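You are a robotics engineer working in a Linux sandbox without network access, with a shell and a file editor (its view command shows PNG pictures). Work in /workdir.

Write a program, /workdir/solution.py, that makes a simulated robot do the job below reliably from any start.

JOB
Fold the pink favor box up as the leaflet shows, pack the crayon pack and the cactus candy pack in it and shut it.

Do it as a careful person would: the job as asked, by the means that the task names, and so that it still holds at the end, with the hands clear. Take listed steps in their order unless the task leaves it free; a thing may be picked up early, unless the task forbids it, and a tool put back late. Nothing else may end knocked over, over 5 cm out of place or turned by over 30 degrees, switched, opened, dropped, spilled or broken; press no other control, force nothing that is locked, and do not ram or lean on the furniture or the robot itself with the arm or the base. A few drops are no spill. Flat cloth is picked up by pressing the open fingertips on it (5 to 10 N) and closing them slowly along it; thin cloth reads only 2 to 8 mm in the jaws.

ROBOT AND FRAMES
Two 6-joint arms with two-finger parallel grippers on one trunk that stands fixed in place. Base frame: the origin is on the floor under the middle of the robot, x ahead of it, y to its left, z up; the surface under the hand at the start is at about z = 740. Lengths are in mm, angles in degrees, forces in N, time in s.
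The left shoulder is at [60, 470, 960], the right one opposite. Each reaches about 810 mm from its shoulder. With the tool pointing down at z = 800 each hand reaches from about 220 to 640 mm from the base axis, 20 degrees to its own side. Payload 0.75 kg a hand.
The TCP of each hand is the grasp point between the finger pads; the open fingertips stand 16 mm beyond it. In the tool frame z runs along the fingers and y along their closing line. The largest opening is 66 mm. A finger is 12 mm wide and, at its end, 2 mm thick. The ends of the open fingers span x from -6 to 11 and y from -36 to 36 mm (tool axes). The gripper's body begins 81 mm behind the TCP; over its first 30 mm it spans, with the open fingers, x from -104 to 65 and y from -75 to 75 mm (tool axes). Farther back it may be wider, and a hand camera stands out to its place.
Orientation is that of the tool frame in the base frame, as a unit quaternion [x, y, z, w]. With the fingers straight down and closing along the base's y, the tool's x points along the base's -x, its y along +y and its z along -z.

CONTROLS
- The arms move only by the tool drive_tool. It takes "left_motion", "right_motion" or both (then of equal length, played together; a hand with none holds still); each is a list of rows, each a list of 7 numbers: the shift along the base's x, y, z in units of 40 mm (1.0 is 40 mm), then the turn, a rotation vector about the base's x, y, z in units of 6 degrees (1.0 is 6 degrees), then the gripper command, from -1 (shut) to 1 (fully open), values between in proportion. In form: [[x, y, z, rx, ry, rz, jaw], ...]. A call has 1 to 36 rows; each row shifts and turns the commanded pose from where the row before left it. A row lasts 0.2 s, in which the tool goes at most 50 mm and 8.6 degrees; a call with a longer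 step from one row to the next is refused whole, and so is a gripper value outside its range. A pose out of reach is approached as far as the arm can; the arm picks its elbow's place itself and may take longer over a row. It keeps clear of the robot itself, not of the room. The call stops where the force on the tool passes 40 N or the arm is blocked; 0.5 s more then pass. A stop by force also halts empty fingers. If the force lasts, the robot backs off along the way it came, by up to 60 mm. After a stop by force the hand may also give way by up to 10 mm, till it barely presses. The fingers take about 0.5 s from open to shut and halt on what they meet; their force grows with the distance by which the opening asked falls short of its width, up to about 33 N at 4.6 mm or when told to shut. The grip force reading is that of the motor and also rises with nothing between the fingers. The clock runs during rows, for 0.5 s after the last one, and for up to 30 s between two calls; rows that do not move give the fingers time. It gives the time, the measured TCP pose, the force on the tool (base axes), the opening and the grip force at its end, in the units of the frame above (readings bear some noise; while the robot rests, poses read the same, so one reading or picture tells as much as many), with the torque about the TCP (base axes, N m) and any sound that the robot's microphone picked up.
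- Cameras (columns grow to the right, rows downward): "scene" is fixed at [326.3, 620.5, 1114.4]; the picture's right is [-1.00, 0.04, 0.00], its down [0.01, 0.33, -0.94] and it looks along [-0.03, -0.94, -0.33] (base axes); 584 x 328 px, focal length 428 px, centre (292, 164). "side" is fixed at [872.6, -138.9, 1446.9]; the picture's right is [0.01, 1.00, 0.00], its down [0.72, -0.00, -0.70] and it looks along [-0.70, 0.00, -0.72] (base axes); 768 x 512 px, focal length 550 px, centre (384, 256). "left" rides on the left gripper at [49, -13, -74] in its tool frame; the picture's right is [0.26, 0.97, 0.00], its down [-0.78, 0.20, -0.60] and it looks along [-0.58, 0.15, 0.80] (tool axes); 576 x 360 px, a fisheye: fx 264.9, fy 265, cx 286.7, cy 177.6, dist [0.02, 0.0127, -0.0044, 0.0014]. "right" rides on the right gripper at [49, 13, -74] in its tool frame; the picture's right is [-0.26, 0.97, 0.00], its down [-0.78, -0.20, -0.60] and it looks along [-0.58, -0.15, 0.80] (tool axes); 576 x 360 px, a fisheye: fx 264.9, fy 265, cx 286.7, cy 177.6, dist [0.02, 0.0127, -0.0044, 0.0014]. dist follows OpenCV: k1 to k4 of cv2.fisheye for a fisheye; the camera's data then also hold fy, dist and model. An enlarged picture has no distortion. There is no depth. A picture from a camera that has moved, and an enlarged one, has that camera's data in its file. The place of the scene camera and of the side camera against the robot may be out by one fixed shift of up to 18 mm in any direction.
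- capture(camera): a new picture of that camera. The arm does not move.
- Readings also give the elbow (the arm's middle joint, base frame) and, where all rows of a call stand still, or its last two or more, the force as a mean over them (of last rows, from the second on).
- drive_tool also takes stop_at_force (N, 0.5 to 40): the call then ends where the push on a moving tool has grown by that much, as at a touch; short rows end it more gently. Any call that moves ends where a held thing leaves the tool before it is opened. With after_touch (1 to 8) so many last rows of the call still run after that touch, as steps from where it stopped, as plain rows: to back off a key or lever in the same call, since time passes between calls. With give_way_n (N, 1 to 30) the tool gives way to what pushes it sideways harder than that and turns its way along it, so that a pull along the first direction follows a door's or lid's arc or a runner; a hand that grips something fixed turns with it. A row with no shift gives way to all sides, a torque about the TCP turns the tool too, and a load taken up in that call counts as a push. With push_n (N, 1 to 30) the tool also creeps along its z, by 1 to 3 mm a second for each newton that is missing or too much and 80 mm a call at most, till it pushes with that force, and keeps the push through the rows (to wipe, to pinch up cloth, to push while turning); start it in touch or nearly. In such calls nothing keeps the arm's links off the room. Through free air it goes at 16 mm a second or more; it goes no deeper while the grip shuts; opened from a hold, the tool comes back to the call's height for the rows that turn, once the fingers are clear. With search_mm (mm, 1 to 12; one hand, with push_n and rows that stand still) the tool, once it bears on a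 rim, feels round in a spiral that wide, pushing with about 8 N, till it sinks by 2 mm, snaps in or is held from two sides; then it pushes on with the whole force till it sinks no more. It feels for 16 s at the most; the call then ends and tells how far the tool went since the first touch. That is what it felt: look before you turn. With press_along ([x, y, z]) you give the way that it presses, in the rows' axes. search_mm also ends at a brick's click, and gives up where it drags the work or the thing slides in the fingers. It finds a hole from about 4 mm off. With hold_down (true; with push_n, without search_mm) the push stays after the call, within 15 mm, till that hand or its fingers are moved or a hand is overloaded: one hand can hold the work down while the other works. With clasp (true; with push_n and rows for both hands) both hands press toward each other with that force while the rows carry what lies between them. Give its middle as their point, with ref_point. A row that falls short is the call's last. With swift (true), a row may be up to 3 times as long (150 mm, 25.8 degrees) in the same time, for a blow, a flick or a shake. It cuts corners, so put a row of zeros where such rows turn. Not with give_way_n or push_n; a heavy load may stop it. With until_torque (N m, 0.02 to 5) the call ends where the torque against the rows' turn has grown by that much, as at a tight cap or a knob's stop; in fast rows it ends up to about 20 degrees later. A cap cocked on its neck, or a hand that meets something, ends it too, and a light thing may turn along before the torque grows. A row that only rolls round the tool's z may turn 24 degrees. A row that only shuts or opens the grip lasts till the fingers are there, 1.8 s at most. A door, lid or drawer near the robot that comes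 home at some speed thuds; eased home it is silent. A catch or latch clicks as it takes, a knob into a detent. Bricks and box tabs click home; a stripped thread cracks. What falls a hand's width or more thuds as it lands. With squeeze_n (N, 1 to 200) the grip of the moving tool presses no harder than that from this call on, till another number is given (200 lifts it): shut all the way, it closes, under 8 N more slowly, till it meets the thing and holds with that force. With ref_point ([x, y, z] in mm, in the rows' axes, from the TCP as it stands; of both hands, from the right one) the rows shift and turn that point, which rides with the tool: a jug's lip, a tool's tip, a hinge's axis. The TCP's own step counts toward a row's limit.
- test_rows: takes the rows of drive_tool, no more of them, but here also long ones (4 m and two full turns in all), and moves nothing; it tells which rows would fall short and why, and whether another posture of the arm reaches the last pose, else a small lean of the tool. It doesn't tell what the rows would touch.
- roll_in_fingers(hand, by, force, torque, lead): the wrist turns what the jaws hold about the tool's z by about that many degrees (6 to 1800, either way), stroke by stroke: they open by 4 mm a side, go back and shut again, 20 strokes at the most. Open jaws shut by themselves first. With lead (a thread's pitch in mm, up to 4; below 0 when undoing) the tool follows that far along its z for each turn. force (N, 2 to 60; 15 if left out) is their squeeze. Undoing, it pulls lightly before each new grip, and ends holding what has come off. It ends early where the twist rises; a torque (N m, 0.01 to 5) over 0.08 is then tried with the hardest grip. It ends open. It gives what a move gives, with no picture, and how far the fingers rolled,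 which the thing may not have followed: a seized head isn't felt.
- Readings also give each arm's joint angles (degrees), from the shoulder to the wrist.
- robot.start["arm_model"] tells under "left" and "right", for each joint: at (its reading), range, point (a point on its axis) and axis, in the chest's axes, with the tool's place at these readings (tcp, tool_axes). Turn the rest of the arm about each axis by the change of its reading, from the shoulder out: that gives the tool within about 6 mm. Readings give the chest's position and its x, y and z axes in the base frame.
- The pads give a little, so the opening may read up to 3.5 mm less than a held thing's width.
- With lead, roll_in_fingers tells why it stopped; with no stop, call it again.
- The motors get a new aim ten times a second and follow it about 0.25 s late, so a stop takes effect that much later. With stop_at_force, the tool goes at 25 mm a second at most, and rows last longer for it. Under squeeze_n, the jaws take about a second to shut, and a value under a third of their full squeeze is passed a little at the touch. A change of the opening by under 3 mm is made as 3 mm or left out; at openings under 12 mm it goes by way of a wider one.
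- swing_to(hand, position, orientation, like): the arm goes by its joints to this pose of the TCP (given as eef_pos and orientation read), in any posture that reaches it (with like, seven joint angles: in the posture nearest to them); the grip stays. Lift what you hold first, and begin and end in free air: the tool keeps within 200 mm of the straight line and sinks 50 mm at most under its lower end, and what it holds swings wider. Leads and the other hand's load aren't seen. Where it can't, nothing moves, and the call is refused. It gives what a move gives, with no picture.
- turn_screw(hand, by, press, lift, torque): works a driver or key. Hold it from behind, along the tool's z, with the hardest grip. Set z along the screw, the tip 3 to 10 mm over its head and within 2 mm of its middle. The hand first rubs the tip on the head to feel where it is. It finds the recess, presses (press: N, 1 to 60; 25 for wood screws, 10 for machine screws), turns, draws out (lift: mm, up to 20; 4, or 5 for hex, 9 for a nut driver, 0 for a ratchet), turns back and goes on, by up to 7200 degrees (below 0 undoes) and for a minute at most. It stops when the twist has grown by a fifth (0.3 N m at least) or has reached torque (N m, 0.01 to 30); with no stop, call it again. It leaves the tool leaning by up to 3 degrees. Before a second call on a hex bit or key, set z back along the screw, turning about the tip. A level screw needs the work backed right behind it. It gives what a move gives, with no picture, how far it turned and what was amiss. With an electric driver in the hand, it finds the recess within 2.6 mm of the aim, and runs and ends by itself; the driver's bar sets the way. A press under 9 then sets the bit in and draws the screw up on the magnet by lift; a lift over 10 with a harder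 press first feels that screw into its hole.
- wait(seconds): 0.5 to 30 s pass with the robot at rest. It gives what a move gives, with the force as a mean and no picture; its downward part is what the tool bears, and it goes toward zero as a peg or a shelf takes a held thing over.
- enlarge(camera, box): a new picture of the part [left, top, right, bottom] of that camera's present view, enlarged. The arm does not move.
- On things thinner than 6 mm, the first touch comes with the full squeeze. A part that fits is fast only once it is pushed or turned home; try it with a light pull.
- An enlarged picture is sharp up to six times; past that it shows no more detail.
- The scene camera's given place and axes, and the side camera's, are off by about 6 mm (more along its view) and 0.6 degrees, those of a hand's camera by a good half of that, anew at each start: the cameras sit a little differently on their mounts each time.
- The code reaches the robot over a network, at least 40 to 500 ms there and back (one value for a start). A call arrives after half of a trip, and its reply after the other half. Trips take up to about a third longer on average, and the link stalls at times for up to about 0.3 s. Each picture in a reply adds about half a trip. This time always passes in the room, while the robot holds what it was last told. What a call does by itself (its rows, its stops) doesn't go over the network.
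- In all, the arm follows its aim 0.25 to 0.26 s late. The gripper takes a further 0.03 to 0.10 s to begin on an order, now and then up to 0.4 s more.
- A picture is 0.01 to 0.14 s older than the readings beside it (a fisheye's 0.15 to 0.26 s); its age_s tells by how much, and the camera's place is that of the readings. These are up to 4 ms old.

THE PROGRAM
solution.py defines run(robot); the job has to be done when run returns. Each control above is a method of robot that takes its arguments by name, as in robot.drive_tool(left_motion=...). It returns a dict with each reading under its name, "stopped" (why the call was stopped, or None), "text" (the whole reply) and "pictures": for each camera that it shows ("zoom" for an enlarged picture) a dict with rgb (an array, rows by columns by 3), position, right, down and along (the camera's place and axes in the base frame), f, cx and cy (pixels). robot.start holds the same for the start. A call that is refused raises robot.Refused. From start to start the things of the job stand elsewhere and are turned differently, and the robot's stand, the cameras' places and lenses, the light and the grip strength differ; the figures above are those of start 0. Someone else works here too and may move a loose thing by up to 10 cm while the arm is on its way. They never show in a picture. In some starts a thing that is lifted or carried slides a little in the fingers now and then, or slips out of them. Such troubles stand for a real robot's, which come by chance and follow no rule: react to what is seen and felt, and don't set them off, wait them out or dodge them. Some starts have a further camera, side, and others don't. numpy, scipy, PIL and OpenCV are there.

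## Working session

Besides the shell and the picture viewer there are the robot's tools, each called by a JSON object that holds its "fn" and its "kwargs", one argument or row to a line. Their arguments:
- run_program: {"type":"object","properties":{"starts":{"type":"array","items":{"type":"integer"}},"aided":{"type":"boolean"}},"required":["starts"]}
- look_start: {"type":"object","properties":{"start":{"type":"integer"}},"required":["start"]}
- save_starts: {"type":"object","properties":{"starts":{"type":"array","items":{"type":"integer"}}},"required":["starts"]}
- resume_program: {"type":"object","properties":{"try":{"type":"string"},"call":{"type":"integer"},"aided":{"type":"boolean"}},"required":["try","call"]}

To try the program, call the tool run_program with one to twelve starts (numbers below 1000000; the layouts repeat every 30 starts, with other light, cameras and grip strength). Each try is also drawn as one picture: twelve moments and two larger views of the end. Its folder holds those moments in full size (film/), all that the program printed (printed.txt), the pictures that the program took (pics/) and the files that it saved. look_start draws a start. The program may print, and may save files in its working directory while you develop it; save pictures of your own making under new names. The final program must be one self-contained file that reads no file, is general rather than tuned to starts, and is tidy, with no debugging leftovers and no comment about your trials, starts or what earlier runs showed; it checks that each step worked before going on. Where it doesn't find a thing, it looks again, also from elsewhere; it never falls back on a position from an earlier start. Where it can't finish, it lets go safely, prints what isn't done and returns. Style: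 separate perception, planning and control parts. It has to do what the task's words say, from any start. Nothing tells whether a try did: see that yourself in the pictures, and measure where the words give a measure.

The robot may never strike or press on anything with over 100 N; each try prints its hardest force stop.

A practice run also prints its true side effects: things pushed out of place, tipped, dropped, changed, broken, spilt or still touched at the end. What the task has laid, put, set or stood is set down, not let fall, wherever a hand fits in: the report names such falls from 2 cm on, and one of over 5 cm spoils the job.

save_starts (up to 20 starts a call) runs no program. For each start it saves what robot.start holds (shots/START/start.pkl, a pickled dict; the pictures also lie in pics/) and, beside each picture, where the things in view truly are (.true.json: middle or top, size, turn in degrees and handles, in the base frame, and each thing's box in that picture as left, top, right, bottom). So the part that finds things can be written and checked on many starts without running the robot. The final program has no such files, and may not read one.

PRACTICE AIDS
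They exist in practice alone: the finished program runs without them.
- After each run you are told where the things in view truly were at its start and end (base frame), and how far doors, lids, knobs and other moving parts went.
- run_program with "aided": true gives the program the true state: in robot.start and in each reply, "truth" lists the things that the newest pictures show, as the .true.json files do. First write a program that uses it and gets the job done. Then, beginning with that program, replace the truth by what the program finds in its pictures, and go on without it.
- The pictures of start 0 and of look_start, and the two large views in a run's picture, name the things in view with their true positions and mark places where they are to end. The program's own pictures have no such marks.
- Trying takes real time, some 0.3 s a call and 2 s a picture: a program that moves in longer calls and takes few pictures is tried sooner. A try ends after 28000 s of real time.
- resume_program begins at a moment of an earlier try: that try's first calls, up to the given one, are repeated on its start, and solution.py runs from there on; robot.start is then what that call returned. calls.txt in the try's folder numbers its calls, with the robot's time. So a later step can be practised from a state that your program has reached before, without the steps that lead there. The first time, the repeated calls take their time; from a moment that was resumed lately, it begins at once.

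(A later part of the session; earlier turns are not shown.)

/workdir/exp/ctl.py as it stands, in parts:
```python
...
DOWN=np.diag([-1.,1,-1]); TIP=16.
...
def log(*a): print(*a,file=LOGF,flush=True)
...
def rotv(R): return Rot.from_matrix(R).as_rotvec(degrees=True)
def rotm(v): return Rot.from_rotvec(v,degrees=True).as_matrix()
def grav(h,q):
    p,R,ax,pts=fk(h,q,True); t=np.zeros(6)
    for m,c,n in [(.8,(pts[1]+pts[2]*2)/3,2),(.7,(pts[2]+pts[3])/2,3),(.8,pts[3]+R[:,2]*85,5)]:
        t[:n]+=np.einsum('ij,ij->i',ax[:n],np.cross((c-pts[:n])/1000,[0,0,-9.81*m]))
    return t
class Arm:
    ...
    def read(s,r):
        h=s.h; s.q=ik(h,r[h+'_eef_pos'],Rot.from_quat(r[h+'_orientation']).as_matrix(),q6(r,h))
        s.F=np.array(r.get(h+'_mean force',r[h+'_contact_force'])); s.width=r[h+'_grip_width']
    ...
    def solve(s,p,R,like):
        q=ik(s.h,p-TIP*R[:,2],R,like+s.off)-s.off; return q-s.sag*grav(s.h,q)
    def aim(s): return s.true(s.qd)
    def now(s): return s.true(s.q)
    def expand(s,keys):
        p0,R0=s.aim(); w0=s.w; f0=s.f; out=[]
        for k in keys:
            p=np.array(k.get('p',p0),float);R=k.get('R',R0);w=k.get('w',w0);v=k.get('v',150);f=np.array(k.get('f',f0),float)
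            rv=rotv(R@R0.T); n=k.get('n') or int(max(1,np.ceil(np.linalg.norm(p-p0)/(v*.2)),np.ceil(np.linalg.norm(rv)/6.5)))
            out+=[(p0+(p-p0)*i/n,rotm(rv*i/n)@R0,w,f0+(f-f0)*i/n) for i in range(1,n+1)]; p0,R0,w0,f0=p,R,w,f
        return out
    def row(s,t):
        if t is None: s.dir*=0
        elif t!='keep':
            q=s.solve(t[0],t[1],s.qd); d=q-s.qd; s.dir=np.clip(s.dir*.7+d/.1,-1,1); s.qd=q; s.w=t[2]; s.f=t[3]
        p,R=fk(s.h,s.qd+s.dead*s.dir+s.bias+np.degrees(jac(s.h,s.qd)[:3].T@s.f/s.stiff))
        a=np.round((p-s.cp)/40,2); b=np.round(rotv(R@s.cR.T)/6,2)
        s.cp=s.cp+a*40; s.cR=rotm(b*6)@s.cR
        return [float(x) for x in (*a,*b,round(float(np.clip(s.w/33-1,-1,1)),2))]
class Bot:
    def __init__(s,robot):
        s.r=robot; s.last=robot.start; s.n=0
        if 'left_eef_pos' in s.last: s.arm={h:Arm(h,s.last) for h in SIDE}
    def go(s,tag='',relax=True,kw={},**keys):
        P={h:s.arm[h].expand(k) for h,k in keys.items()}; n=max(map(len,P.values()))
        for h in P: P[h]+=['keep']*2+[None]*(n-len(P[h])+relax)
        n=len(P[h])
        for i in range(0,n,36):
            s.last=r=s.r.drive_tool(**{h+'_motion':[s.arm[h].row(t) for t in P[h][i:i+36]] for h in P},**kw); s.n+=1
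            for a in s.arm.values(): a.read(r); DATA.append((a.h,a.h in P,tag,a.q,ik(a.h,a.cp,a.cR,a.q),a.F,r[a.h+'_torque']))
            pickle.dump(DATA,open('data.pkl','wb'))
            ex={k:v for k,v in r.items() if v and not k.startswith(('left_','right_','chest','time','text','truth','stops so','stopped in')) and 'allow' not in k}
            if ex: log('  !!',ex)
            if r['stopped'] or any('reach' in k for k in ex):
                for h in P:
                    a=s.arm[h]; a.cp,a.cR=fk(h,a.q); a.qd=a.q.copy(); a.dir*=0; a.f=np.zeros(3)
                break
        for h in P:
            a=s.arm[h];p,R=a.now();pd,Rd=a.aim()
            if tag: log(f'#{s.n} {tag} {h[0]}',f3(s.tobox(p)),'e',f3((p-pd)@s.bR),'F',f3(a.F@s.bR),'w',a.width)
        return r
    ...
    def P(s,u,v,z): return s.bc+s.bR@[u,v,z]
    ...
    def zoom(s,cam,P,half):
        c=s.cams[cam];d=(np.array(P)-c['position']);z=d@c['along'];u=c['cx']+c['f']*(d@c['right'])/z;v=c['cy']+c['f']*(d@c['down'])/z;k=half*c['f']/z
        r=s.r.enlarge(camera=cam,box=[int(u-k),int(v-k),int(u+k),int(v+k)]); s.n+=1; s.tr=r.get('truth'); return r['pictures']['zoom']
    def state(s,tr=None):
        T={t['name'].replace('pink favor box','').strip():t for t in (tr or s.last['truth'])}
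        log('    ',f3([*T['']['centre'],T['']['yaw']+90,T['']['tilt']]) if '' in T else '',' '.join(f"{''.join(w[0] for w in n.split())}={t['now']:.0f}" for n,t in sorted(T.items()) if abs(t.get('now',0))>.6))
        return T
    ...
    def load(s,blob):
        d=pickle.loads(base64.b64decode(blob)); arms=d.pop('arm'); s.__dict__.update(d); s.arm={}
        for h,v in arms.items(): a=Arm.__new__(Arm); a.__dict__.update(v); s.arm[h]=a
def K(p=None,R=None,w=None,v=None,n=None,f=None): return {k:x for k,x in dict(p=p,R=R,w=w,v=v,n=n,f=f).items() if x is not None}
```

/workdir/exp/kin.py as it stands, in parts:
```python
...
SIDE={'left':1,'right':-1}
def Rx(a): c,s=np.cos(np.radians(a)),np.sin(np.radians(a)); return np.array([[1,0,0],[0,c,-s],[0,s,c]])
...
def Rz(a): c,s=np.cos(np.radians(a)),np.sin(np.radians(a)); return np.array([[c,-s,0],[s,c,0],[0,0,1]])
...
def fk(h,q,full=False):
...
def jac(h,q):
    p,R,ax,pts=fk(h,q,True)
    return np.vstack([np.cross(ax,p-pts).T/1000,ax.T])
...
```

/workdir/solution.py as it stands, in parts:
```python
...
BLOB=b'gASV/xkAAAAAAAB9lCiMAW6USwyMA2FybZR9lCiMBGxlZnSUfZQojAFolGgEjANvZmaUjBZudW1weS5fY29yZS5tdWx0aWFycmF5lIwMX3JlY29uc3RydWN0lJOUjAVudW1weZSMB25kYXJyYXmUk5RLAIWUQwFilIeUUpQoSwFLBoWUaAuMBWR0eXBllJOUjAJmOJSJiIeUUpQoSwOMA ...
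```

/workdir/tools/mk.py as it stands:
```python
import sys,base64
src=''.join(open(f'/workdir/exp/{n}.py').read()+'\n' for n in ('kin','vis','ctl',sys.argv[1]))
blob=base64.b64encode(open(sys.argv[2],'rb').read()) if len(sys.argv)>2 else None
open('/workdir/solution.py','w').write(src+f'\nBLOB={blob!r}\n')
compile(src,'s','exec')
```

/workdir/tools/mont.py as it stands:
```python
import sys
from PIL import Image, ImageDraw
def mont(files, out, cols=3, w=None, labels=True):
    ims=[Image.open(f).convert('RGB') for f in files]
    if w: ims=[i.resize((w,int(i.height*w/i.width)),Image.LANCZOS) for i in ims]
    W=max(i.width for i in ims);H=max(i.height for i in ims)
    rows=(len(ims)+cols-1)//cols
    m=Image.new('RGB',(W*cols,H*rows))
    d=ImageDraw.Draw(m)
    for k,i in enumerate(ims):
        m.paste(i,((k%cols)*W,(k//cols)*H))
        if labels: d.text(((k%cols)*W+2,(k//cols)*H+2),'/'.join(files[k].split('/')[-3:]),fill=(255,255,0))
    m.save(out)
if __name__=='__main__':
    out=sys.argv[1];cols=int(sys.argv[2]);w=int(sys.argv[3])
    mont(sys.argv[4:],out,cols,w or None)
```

View /workdir/tmp/m.png

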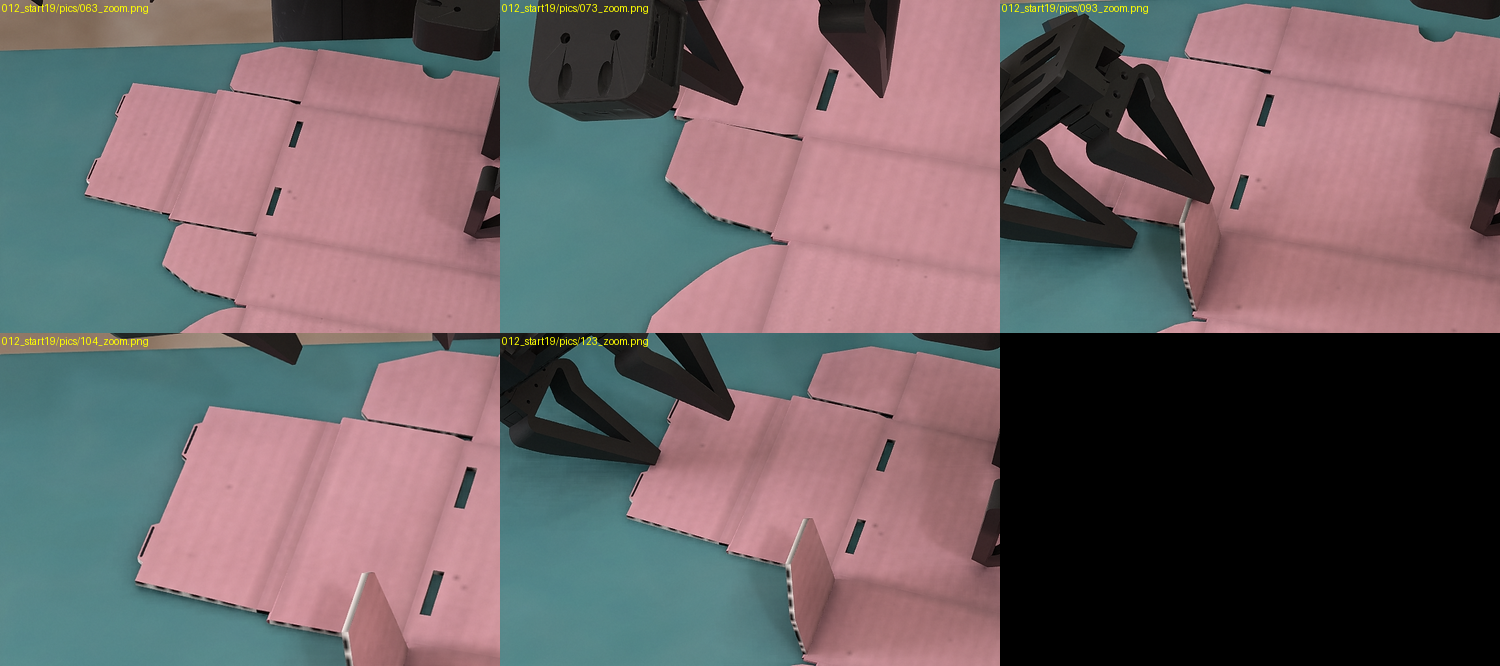

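```bash
cd /workdir
cat > tmp/stiff.py <<'E'
import sys,glob,pickle,os
os.chdir('/workdir/tmp')
exec(open('../exp/kin.py').read()); exec(open('../exp/ctl.py').read())
np.set_printoptions(precision=2,suppress=True,linewidth=200)
D=pickle.load(open('../runs/012_start19/data.pkl','rb'))[:2*68]
for hh in SIDE:
    E=np.array([qs-q for h,a,t,q,qs,F,T in D if h==hh]); TAU=np.array([-jac(h,q).T@np.r_[F,T] for h,a,t,q,qs,F,T in D if h==hh]); G=np.array([grav(h,q) for h,a,t,q,qs,F,T in D if h==hh])
    for j in range(6):
        A=np.c_[np.ones(len(E)),TAU[:,j],G[:,j]]; c=np.linalg.lstsq(A,E[:,j],rcond=1e-6)[0]
        print(hh,j,c,'K',round(57.3/c[1]),'res',round(np.std(E[:,j]-A@c),2),'sd e',round(E[:33,j].std(),2),'sd tau',round(TAU[:33,j].std(),2),'mean tau',round(TAU[:33,j].mean(),2))
for e,t in list(zip(E,TAU))[:14]: print(e,t)
E
python3 tmp/stiff.py
```

```text
left 0 [0.31 0.04 0.  ] K 1391 res 0.27 sd e 0.19 sd tau 0.8 mean tau 0.16
left 1 [-1.66  0.18  0.3 ] K 317 res 0.72 sd e 0.92 sd tau 0.97 mean tau -0.3
left 2 [ 4.75  0.13 -1.82] K 432 res 0.26 sd e 0.49 sd tau 2.58 mean tau 0.11
left 3 [-0.15  0.69  1.02] K 83 res 0.34 sd e 0.41 sd tau 0.34 mean tau -0.02
left 4 [-1.3   0.3  -8.46] K 191 res 1.0 sd e 0.36 sd tau 1.61 mean tau 0.13
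left 5 [-0.1  -2.42  0.  ] K -24 res 0.29 sd e 0.32 sd tau 0.04 mean tau -0.01
right 0 [0.1  0.17 0.  ] K 340 res 0.24 sd e 0.22 sd tau 0.66 mean tau -0.06
right 1 [ 1.41  0.37 -0.16] K 155 res 0.55 sd e 0.76 sd tau 1.03 mean tau -0.31
right 2 [-1.48  0.18  0.27] K 313 res 0.38 sd e 0.44 sd tau 2.25 mean tau -0.47
right 3 [-0.23  0.26  2.42] K 218 res 0.79 sd e 0.42 sd tau 0.29 mean tau 0.06
right 4 [ 0.07 -0.09  0.64] K -649 res 0.34 sd e 0.29 sd tau 1.17 mean tau -0.19
right 5 [ 0.24 -0.03  0.  ] K -1751 res 0.75 sd e 0.53 sd tau 0.04 mean tau -0.0
[ 0.06  0.66 -0.71 -0.16 -0.01  0.03] [ 0.35 -0.34 -0.81  0.1  -0.28 -0.01]
[-0.12  1.19 -1.45 -0.27  0.44 -0.8 ] [-2.3  -0.83 -3.87  0.52 -2.52 -0.  ]
[ 0.31  1.05 -0.85 -0.75 -0.09 -0.14] [-0.3   0.54 -0.94  0.03 -1.2   0.  ]
[ 0.08 -0.25 -1.06 -0.54  0.09  0.14] [-0.08 -0.48  0.46 -0.07  0.41 -0.02]
[ 0.11 -0.21 -0.79 -0.33  0.09 -0.11] [-0.42 -0.75 -1.5   0.41 -0.88  0.04]
[ 0.26 -0.34 -0.63 -0.48  0.12 -0.28] [ 0.48  0.01  1.32 -0.16  0.87 -0.03]
[ 0.24 -0.21 -1.09 -0.45  0.57  0.01] [-0.12 -0.92 -1.18  0.14 -0.35  0.01]
[-0.07 -1.18 -0.25 -0.38  0.08 -0.04] [ 0.69 -0.04  3.65 -0.45  2.47 -0.01]
[ 0.01  0.05 -0.98 -0.17  0.32 -0.27] [-0.2  -1.05 -2.4   0.51 -1.21 -0.01]
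[-0.19  1.19 -0.55 -0.57 -0.2   0.02] [ 0.01  1.68  1.73 -0.33 -0.32  0.08]
[ 0.44 -0.77 -0.4  -0.27 -0.71  0.17] [ 1.3  -1.39  2.16 -0.42  0.93  0.01]
[ 0.29 -0.82 -1.2  -1.45 -0.34  1.52] [ 0.08 -2.85 -2.45  0.37 -0.1  -0.  ]
[-0.23  1.07 -1.37 -0.96  0.19  0.64] [-1.17  0.28 -2.33  0.53 -0.79  0.06]
[ 0.56  0.09 -0.04 -0.81 -0.15  0.77] [ 0.39  0.03  3.09 -0.03  2.03 -0.04]
```

```bash
cd /workdir && cat > tmp/stiff.py <<'E'
import sys,glob,pickle,os
os.chdir('/workdir/tmp')
exec(open('../exp/kin.py').read()); exec(open('../exp/ctl.py').read())
np.set_printoptions(precision=2,suppress=True,linewidth=200)
D=pickle.load(open('../runs/012_start19/data.pkl','rb'))[:2*33]
for hh in SIDE:
    d=[x for x in D if x[0]==hh]
    Q=np.array([x[3] for x in d]);QS=np.array([x[4] for x in d]);F=np.array([x[5] for x in d]);G=np.array([grav(hh,q) for q in Q])
    E=(QS-Q)[1:];S=np.clip(np.diff(Q,axis=0)/.15,-1,1);G=G[1:]
    ER=np.array([np.r_[fk(hh,b)[0]-fk(hh,a)[0],rotv(fk(hh,b)[1]@fk(hh,a)[1].T)] for a,b in zip(Q,QS)])[1:]
    print(hh,'cart mean',ER.mean(0),'sd',ER.std(0))
    A=[]
    for q,s,g in zip(Q[1:],S,G):
        J=jac(hh,q)*np.r_[[17.45]*3,[3.]*3][:,None]
        A.append(np.c_[J*s,(J*g)[:,1:5],np.eye(6)])
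    A=np.vstack(A);y=(ER*[1,1,1,3,3,3]).ravel()
    c=np.linalg.lstsq(A,y,rcond=None)[0];r=(y-A@c).reshape(-1,6)
    print('dead',c[:6],'sag',c[6:10],'bias',c[10:13],c[13:]/3,'res',r.std(0))
    TAU=np.array([-jac(hh,q)[:3].T@f for q,f in zip(Q,F)])[1:]
    if hh=='right':
        for e,s,t in list(zip(E,np.diff(Q,axis=0),TAU))[:24]: print(e[:3],s[:3],t[:3])
E
python3 tmp/stiff.py
```

```text
left cart mean [ 1.9  -1.2   1.86  0.01 -0.48 -0.39] sd [1.55 1.47 6.44 0.48 0.79 0.3 ]
dead [0.09 0.73 0.2  0.1  0.11 0.1 ] sag [-0.18 -0.09  0.53  0.46] bias [-0.84 -0.04 -8.9 ] [ 0.57  0.89 -0.36] res [0.98 1.12 3.92 0.73 1.55 0.79]
right cart mean [ 2.92  1.9   0.88 -0.11 -0.48  0.28] sd [2.04 1.46 5.4  0.41 0.6  0.31]
dead [0.09 0.53 0.28 0.07 0.06 0.07] sag [-0.19  0.02  1.21  0.49] bias [ 1.52  1.77 -6.73] [-0.43  0.49  0.19] res [1.56 0.92 3.55 0.78 1.25 0.76]
[-0.12  1.19 -1.45] [-31.69  22.65 -32.26] [-2.39 -0.99 -4.03]
[ 0.31  1.05 -0.85] [ 1.55  0.69 -0.23] [-0.18  0.75 -0.73]
[ 0.08 -0.25 -1.06] [ 0.11 -2.    1.83] [ 0.05 -0.26  0.68]
[ 0.11 -0.21 -0.79] [-0.65  4.57 -4.45] [-0.33 -0.7  -1.44]
[ 0.26 -0.34 -0.63] [11.21 -3.76  2.55] [0.51 0.22 1.53]
[ 0.24 -0.21 -1.09] [ 2.06 -1.1   2.51] [-0.18 -1.07 -1.33]
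[-0.07 -1.18 -0.25] [-0.96 -6.18  7.87] [0.76 0.17 3.85]
[ 0.01  0.05 -0.98] [ 1.24  4.7  -6.92] [-0.23 -1.13 -2.48]
[-0.19  1.19 -0.55] [-5.88 -8.83 38.09] [0.21 1.7  1.74]
[ 0.44 -0.77 -0.4 ] [ 0.53 -0.6   4.17] [ 1.46 -1.35  2.2 ]
[ 0.29 -0.82 -1.2 ] [ 3.66 -2.49 -3.22] [ 0.21 -2.8  -2.39]
[-0.23  1.07 -1.37] [-3.33  1.15 -2.02] [-1.26  0.27 -2.35]
[ 0.56  0.09 -0.04] [ 15.57 -22.97   5.71] [ 0.34 -0.17  2.88]
[ 0.17  1.48 -0.85] [ 3.01  3.99 -3.91] [ 0.59 -1.11 -3.75]
[-0.04  1.33 -0.06] [-1.58  1.16  0.49] [-0.47  1.66  1.64]
[ 0.01  1.34 -0.76] [-0.18  1.3  -1.25] [-0.28 -1.13 -3.98]
[ 0.21 -0.27 -0.3 ] [-23.66  19.61 -25.08] [1.24 0.98 2.82]
[ 0.59  0.88 -0.13] [1.39 0.63 0.54] [0.48 1.49 1.25]
[ 0.26 -0.09 -0.47] [-0.88 -2.02  3.4 ] [ 0.02 -0.99 -0.8 ]
[ 0.21 -0.19 -0.42] [ 3.73 -1.23  0.91] [0.47 0.18 1.76]
[ 0.28  0.11 -1.21] [-7.98  9.19  3.11] [-0.56 -0.68 -1.66]
[ 0.42 -0.28 -0.76] [ 2.79 -1.   -0.17] [ 0.03 -1.37 -1.38]
[ 0.14  0.92 -1.48] [-3.39  1.38 -2.6 ] [-1.37 -0.47 -3.36]
[ 0.46  0.79 -1.46] [ 2.92  2.21 -4.06] [-0.71 -0.07 -3.09]
```

```bash
cd /workdir && python3 - <<'E'
s=open('exp/ctl.py').read()
a=s.index("    def expand"); b=s.index("class Bot")
s=s[:a]+'''    def expand(s,keys):
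        p0,R0=s.aim(); w0=s.w; segs=[]
        for k in keys:
            p=np.array(k.get('p',p0),float);R=k.get('R',R0);w=k.get('w',w0);v=k.get('v',150)
            rv=rotv(R@R0.T); n=k.get('n') or max(.02,np.linalg.norm(p-p0)/(v*.2),np.linalg.norm(rv)/6.5,abs(w-w0)/20)
            segs.append((n,p0,p-p0,R0,rv,w0,w-w0)); p0,R0,w0=p,R,w
        ends=np.cumsum([g[0] for g in segs]); T=ends[-1]
        n=int(np.ceil(T+2.6)); st=np.ones(n); st[0]=.5; st[-3:]=[.55,.27,.08]; out=[]
        for t in np.cumsum(st)/st.sum()*T:
            i=min(np.searchsorted(ends,t),len(segs)-1); n,p,dp,R,rv,w,dw=segs[i]; f=1-(ends[i]-t)/n
            out.append((p+dp*f,rotm(rv*f)@R,w+dw*f))
        return out
    def row(s,t):
        if t is not None:
            q=s.solve(t[0],t[1],s.qd); s.dir=np.clip(s.dir+(q-s.qd)/.12,-1,1); s.qd=q; s.w=t[2]
        p,R=fk(s.h,s.qd+DEAD*s.dir+s.bias)
        a=np.round((p-s.cp)/40,2); b=np.round(rotv(R@s.cR.T)/6,2)
        s.cp=s.cp+a*40; s.cR=rotm(b*6)@s.cR
        return [float(x) for x in (*a,*b,round(float(np.clip(s.w/33-1,-1,1)),2))]
    def trim(s,gain=.8):
        e=s.qd-s.q; s.bias=s.bias+gain*e; s.dir=np.clip(s.dir+e/.08,-1,1)
DEAD=np.array([.15,.8,.42,.12,.15,.15])
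'''+s[b:]
s=s.replace("def go(s,tag='',relax=True,kw={},**keys):","def go(s,tag='',fine=0,kw={},**keys):")
s=s.replace("P[h]+=['keep']*2+[None]*(n-len(P[h])+relax)","P[h]+=[None]*(n-len(P[h]))")
s=s.replace("a.dir*=0; a.f=np.zeros(3)\n                break","a.dir*=0\n                fine=0; break")
s=s.replace("        for h in P:\n            a=s.arm[h];p,R=a.now()","""        if fine:
            err={h:np.linalg.norm(s.arm[h].now()[0]-s.arm[h].aim()[0]) for h in P}
            if max(err.values())>1.3:
                for h in P: s.arm[h].trim()
                return s.go(tag and tag+f' ({max(err.values()):.1f})',fine-1,**{h:[K()] for h in P})
        for h in P:
            a=s.arm[h];p,R=a.now()""")
open('exp/ctl.py','w').write(s)
E
cat > exp/e7.py <<'E'
def rebox(b):
    T=b.state(); b.bc=np.array(T['']['centre'][:2]+[740.]);b.bR=Rz(T['']['yaw']+90)
def run(robot):
    b=Bot(robot); b.load(BLOB); Z=np.array([0,0,1.])
    b.go('up',2,right=[K(b.P(0,-200,160),DOWN)],left=[K([330,330,950])])
    c=b.cams['side']; p=np.array([420,-60,950.]); d=p-[0,60,0]-c['position']; d/=np.linalg.norm(d)
    z=np.array([0,1,0])-d*d[1]; z/=np.linalg.norm(z); R=np.c_[d,np.cross(z,d),z]
    for RR,w in ((R,66),(R,0),(R@Rz(90),0),(R@Rz(90),66)):
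        b.go('show',2,right=[K(p,RR,w)]); b.zoom('side',p-90*z,135)
    b.go('',right=[K(p,R)])
    b.go('back',2,right=[K(b.P(0,-200,160),DOWN)],left=[K(b.P(0,40,100),b.bR@Rx(-25)@Rz(-90)@DOWN,66)])
    for u,ev,hv,tilt,reps,hu in ((-78,-137,-85,0,1,-50),(0,-202.5,-120,20,3,0),(78,-137,-85,10,2,50),(178,-122.6,-76.6,30,2,130)):
        b.go('hold',left=[K(b.arm['left'].aim()[0]*[1,1,0]+770*Z),K(b.P(hu,40,30)),K(b.P(hu,40,-20),v=40)])
        rebox(b); V=b.bR[:,1]
        R=b.bR@Rx(tilt)@DOWN; o=R[:,1]*33
        for rep in range(reps):
            log('TEST',u,tilt,rep)
            b.go('over',2,right=[K(b.P(u,ev-8,70)+o,R,66),K(b.P(u,ev-6,8)+o)])
            b.go('down',right=[K(b.P(u,ev-6,-3)+o,v=20)])
            p=b.arm['right'].now()[0]
            b.go('in',right=[K(p,n=1),K(p+V*17,v=20)])
            p=p+V*17; a0=0
            for th in (15,30,45,60):
                b.go('lift',right=[K(p+(hv-ev)*(V*(1-np.cos(a))+Z*np.sin(a)),v=25) for a in np.radians(np.arange(a0,th+1,3))]); b.state(); a0=th
            p=b.arm['right'].aim()[0]
            b.go('',right=[K(p-45*V,v=60)]); rebox(b)
E
python3 tools/mk.py e7 runs/005_start19/flat.pkl
```

```text
(no output)
```

{"fn": "resume_program", "kwargs": {
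  "try": "005_start19",
  "call": 12,
  "aided": true
}}

```text
start 19: the program ran to its end; ended at 214 s after 103 calls; force stops 0; side effects: favor box back is still touched; picture: runs/013_start19/film.png
truly, at the start (base frame, mm): pink favor box middle [346.0, -62.0, 741.0], turned -110.0 degrees; crayon pack middle [344.0, 274.0, 749.0], turned 87.0 degrees; pink favor box inside top [349.0, -63.0, 743.0], turned -110.0 degrees; cactus candy pack middle [588.0, -273.0, 750.0], turned 172.0 degrees; pink favor box left inner wall middle [408.0, 104.0, 741.0], turned to 0.0 degrees (shut 90.0, open 0.0); pink favor box left wall top middle [397.0, 76.0, 741.0], turned to 0.0 degrees (shut 90.0, open 0.0); pink favor box left outer wall middle [386.0, 47.0, 741.0], turned to -0.0 degrees (shut 90.0, open 0.0); pink favor box left front ear middle [307.0, 70.0, 741.0], turned to -0.0 degrees (shut 90.0, open 0.0); pink favor box left back ear middle [462.0, 12.0, 741.0], turned to 0.0 degrees (shut 90.0, open 0.0); pink favor box right outer wall middle [305.0, -170.0, 741.0], turned to -0.0 degrees (shut 90.0, open 0.0); pink favor box right wall top middle [294.0, -199.0, 741.0], turned to 0.0 degrees (shut 90.0, open 0.0); pink favor box right back ear middle [385.0, -194.0, 741.0], turned to 0.0 degrees (shut 90.0, open 0.0); pink favor box right inner wall middle [284.0, -228.0, 741.0], turned to 0.0 degrees (shut 90.0, open 0.0); pink favor box right front ear middle [230.0, -136.0, 741.0], turned to -0.0 degrees (shut 90.0, open 0.0); pink favor box back wall middle [425.0, -91.0, 741.0], turned to -0.0 degrees (shut 90.0, open 0.0); pink favor box front wall middle [267.0, -32.0, 741.0], turned to 0.0 degrees (shut 90.0, open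 0.0)
truly, at the end (base frame, mm): pink favor box middle [369.0, -7.0, 742.0], turned -99.0 degrees; crayon pack middle [344.0, 274.0, 749.0], turned 87.0 degrees; pink favor box inside top [373.0, -8.0, 743.0], turned -99.0 degrees; cactus candy pack middle [588.0, -273.0, 750.0], turned 172.0 degrees; pink favor box lid middle [534.0, -32.0, 741.0], turned to 0.0 degrees (shut 90.0, open 0.0); pink favor box left lid wing middle [549.0, 64.0, 742.0], turned to 0.1 degrees (shut 90.0, open 0.0); pink favor box right lid wing middle [520.0, -128.0, 742.0], turned to 0.0 degrees (shut 90.0, open 0.0); pink favor box back wall middle [452.0, -20.0, 741.0], turned to -0.0 degrees (shut 90.0, open 0.0); pink favor box left back ear middle [467.0, 89.0, 742.0], turned to 0.0 degrees (shut 90.0, open 0.0); pink favor box right back ear middle [435.0, -123.0, 756.0], turned to 35.0 degrees (shut 90.0, open 0.0); pink favor box tuck flap middle [611.0, -44.0, 742.0], turned to 0.0 degrees (shut 90.0, open 0.0); pink favor box left outer wall middle [387.0, 108.0, 742.0], turned to 0.0 degrees (shut 90.0, open 0.0); pink favor box left wall top middle [391.0, 138.0, 742.0], turned to -0.0 degrees (shut 90.0, open 0.0); pink favor box right outer wall middle [352.0, -121.0, 746.0], turned to 9.3 degrees (shut 90.0, open 0.0); pink favor box right wall top middle [347.0, -151.0, 751.0], turned to 0.3 degrees (shut 90.0, open 0.0); pink favor box right inner wall middle [343.0, -178.0, 764.0], turned to 17.0 degrees (shut 90.0, open 0.0)
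truly, parts that move: pink favor box left inner wall turns from 90 (shut) to 0 (open) degrees: 0 at the start, 0 to 0 on the way, -0 at the end; pink favor box left wall top turns from 90 (shut) to 0 (open) degrees: 0 at the start, 0 to 0 on the way, -0 at the end; pink favor box left outer wall turns from 90 (shut) to 0 (open) degrees: -0 at the start, -0 to 0.1 on the way, 0 at the end; pink favor box left front ear turns from 90 (shut) to 0 (open) degrees: -0 at the start, -0 to -0 on the way, 0 at the end; pink favor box left back ear turns from 90 (shut) to 0 (open) degrees: 0 at the start, 0 to 0 on the way, 0 at the end; pink favor box right outer wall turns from 90 (shut) to 0 (open) degrees: -0 at the start, -0 to 29.4 on the way, 9.3 at the end; pink favor box right wall top turns from 90 (shut) to 0 (open) degrees: 0 at the start, -1.3 to 14.5 on the way, 0.3 at the end; pink favor box right back ear turns from 90 (shut) to 0 (open) degrees: 0 at the start, 0 to 73.1 on the way, 35 at the end
```

```bash
cd /workdir; d=$(ls -d runs/*|tail -1); cat $d/log.txt; python3 tools/mont.py tmp/m.png 2 640 $d/pics/*zoom.png
```

```text
#15 up (4.0) (1.5) r 1,-200,160 e 1,-0,0 F -3,-9,-0 w 66.1
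#15 up (4.0) (1.5) l -100,300,210 e -1,-1,-0 F 1,-0,3 w 0.0
#18 show (5.8) (4.6) r 90,-53,208 e 1,-0,-2 F 8,7,-6 w 66.1
#22 show (2.5) (2.5) r 88,-52,210 e -1,0,-0 F 4,2,-6 w 0.0
#26 show (3.3) (3.3) r 89,-53,211 e 0,0,1 F -8,-6,4 w 0.0
#30 show (1.9) (3.5) r 89,-53,209 e 0,0,-1 F -5,-4,-1 w 64.7
#35 back (7.3) (7.8) r -1,-200,159 e -1,-0,-1 F 3,4,3 w 64.7
#35 back (7.3) (7.8) l -1,40,99 e -1,0,-1 F 11,-6,-3 w 65.8
#36 hold l -46,35,3 e 4,-5,23 F -12,9,25 w 66.1
     351,8,742,-15,0 
TEST -78 0 0
#38 over (5.8) r -78,-110,8 e -0,-0,-0 F -2,-10,2 w 64.7
#39 down r -78,-109,0 e 0,1,3 F -3,-10,8 w 64.1
#40 in r -77,-93,0 e 1,-0,0 F -1,-11,3 w 64.7
#41 lift r -78,-92,9 e -1,-1,-5 F 0,-2,-6 w 64.7
     352,7,742,-15,0 
#42 lift r -77,-86,21 e 0,-1,-5 F 1,-2,-6 w 64.7
     352,7,742,-15,0 
#43 lift r -77,-78,32 e 1,-1,-5 F -1,-6,-4 w 64.7
     352,6,742,-15,0 
#44 lift r -77,-72,38 e 0,-5,-8 F -2,-18,-1 w 64.7
     353,6,742,-15,0 
     353,6,742,-15,0 
#46 hold l 6,36,1 e 6,-4,21 F -9,9,22 w 66.1
     355,3,741,-14,0 
TEST 0 20 0
#48 over (2.9) r 1,-178,19 e 1,-1,-0 F 0,0,3 w 64.7
#49 down r 2,-177,9 e 2,1,1 F 2,1,7 w 64.7
#50 in r 5,-167,9 e 3,-7,-0 F -6,-24,20 w 66.1
#51 lift r 5,-167,23 e 3,-10,-8 F 1,-13,-5 w 66.1
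     356,2,741,-14,0 riw=7 rwt=7
#52 lift r 6,-155,47 e 4,-6,-4 F -1,-11,-2 w 65.8
     356,2,741,-14,0 riw=28 rwt=14
#53 lift r 5,-136,65 e 2,-0,-3 F 1,-1,-7 w 64.7
     356,2,741,-14,0 riw=16 rwt=-1
#54 lift r 5,-118,80 e 3,0,-1 F -4,-9,-0 w 64.7
     356,2,741,-14,0 riw=16 rwt=-1
     356,2,741,-14,0 riw=16 rwt=-1
TEST 0 20 1
#58 over (2.8) (1.6) r -1,-178,18 e -1,-0,-1 F 2,3,-2 w 64.7
#59 down r -1,-176,9 e -1,1,1 F 1,-1,11 w 64.7
#60 in r -1,-161,9 e 1,-1,-0 F -4,-11,5 w 64.7
#61 lift r -1,-158,27 e 1,-1,-4 F 0,-1,-7 w 64.7
     357,2,741,-14,0 riw=21 row=5 rwt=3
#62 lift r -1,-150,47 e 0,-2,-4 F 0,-0,-6 w 64.7
     357,1,741,-14,0 riw=27 row=10 rwt=6
#63 lift r -1,-138,62 e 1,-2,-5 F -0,-4,-8 w 64.7
     357,1,741,-14,0 riw=34 row=16 rwt=10
#64 lift r -0,-120,78 e 1,-2,-3 F -5,-12,1 w 65.0
     357,1,741,-14,0 riw=38 row=26 rwt=12
     357,1,741,-14,0 riw=17 row=7
TEST 0 20 2
#66 over r 0,-178,19 e 0,-1,-1 F 2,0,4 w 64.7
#67 down r -1,-177,10 e -1,0,1 F 1,-2,9 w 65.0
#68 in r 0,-162,9 e 1,-1,-1 F -4,-10,7 w 64.7
#69 lift r -1,-159,27 e 0,-1,-4 F -1,-1,-8 w 64.7
     357,1,741,-14,0 riw=17 row=8
#70 lift r -0,-150,46 e 1,-1,-5 F -1,-3,-7 w 64.7
     357,1,741,-14,0 riw=21 row=15 rwt=3
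#71 lift r 0,-138,63 e 1,-2,-5 F -1,-4,-8 w 64.7
     357,1,741,-14,0 riw=27 row=21 rwt=6
#72 lift r 0,-120,77 e 1,-1,-4 F -4,-11,0 w 65.0
     357,1,741,-14,0 riw=34 row=29 rwt=10
     357,1,741,-14,0 riw=17 row=9
#74 hold l 56,34,-1 e 6,-6,19 F -5,4,17 w 66.1
     359,-2,741,-14,0 riw=17 row=9
TEST 78 10 0
#77 over (9.7) (2.5) r 79,-111,12 e 1,-0,-2 F 6,9,-6 w 64.7
#78 down r 79,-109,4 e 1,1,1 F 3,2,4 w 64.7
#79 in r 83,-101,2 e 5,-8,-1 F -7,-21,7 w 66.1
#80 lift r 84,-101,7 e 5,-10,-10 F 1,-9,-6 w 65.8
     362,-1,741,-13,0 rbe=5 riw=17 row=9
#81 lift r 85,-97,20 e 6,-11,-9 F 1,-11,-4 w 66.1
     363,0,741,-13,0 rbe=20 riw=17 row=9
#82 lift r 87,-87,36 e 8,-10,-5 F -1,-14,3 w 66.1
     363,0,741,-12,0 rbe=38 riw=17 row=9
#83 lift r 86,-69,52 e 7,-3,3 F -3,-13,7 w 65.0
     363,0,741,-12,0 rbe=65 riw=17 row=9
     363,0,741,-12,0 rbe=30 riw=17 row=9
TEST 78 10 1
#87 over (1.5) (1.3) r 80,-110,14 e 1,0,-0 F 3,2,-1 w 64.7
#88 down r 78,-110,3 e -1,0,1 F 1,2,3 w 64.7
#89 in r 78,-94,3 e -0,-1,-0 F -7,-12,3 w 64.7
#90 lift r 77,-94,10 e -2,-3,-7 F -1,-1,-6 w 64.7
     364,0,741,-12,0 rbe=30 riw=17 row=9
#91 lift r 77,-89,23 e -2,-3,-7 F -1,-2,-6 w 64.7
     364,0,741,-12,0 rbe=42 riw=17 row=9
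#92 lift r 79,-80,35 e -0,-2,-5 F -1,-3,-4 w 64.7
     364,0,741,-12,0 rbe=57 riw=17 row=9
#93 lift r 80,-69,47 e 0,-1,-1 F -9,-12,2 w 64.7
     364,0,741,-12,0 rbe=73 riw=17 row=9
     364,0,741,-12,0 rbe=35 riw=17 row=9
#95 hold l 135,33,-3 e 5,-7,17 F -13,8,12 w 66.1
     365,-1,742,-12,0 rbe=35 riw=17 row=9
TEST 178 30 0
#98 over (4.6) (1.9) r 177,-99,24 e -1,1,-0 F 4,4,-0 w 64.7
#99 down r 175,-100,15 e -3,-0,1 F -11,-10,9 w 64.7
#100 in r 184,-91,15 e 9,-7,0 F -9,-16,7 w 65.5
#101 lift r 181,-91,15 e 5,-9,-12 F -1,-8,-6 w 65.5
     368,-6,742,-9,0 rbe=35 riw=17 row=9
#102 lift r 173,-78,29 e -2,-1,-9 F -0,-1,-6 w 64.7
     369,-7,742,-9,0 rbe=35 riw=17 row=9
#103 lift r 174,-70,39 e -2,-0,-8 F -1,-2,-6 w 64.7
     369,-7,742,-9,0 rbe=35 riw=17 row=9
#104 lift r 174,-61,48 e -1,-1,-6 F -9,-8,1 w 64.7
     369,-7,742,-9,0 rbe=35 row=9
     369,-7,742,-9,0 rbe=35 riw=17 row=9
TEST 178 30 1
#108 over (3.8) (1.7) r 179,-100,24 e -1,0,-1 F 8,6,-5 w 64.7
#109 down r 179,-100,16 e -0,1,2 F -5,-4,4 w 64.7
#110 in r 181,-82,18 e 1,1,2 F -11,-9,4 w 64.7
#111 lift r 180,-79,23 e -0,2,-5 F 6,3,-7 w 64.7
     369,-7,742,-9,0 rbe=35 row=9
#112 lift r 180,-77,32 e -1,-0,-7 F 0,0,-5 w 64.7
     369,-7,742,-9,0 rbe=35 row=9
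#113 lift r 180,-70,40 e -1,-1,-8 F -3,-2,-6 w 64.7
     369,-7,742,-9,0 rbe=35 row=9
#114 lift r 182,-59,54 e 0,0,-2 F -11,-10,1 w 64.7
     369,-7,742,-9,0 rbe=35 row=9
     369,-7,742,-9,0 rbe=35 riw=17 row=9
```

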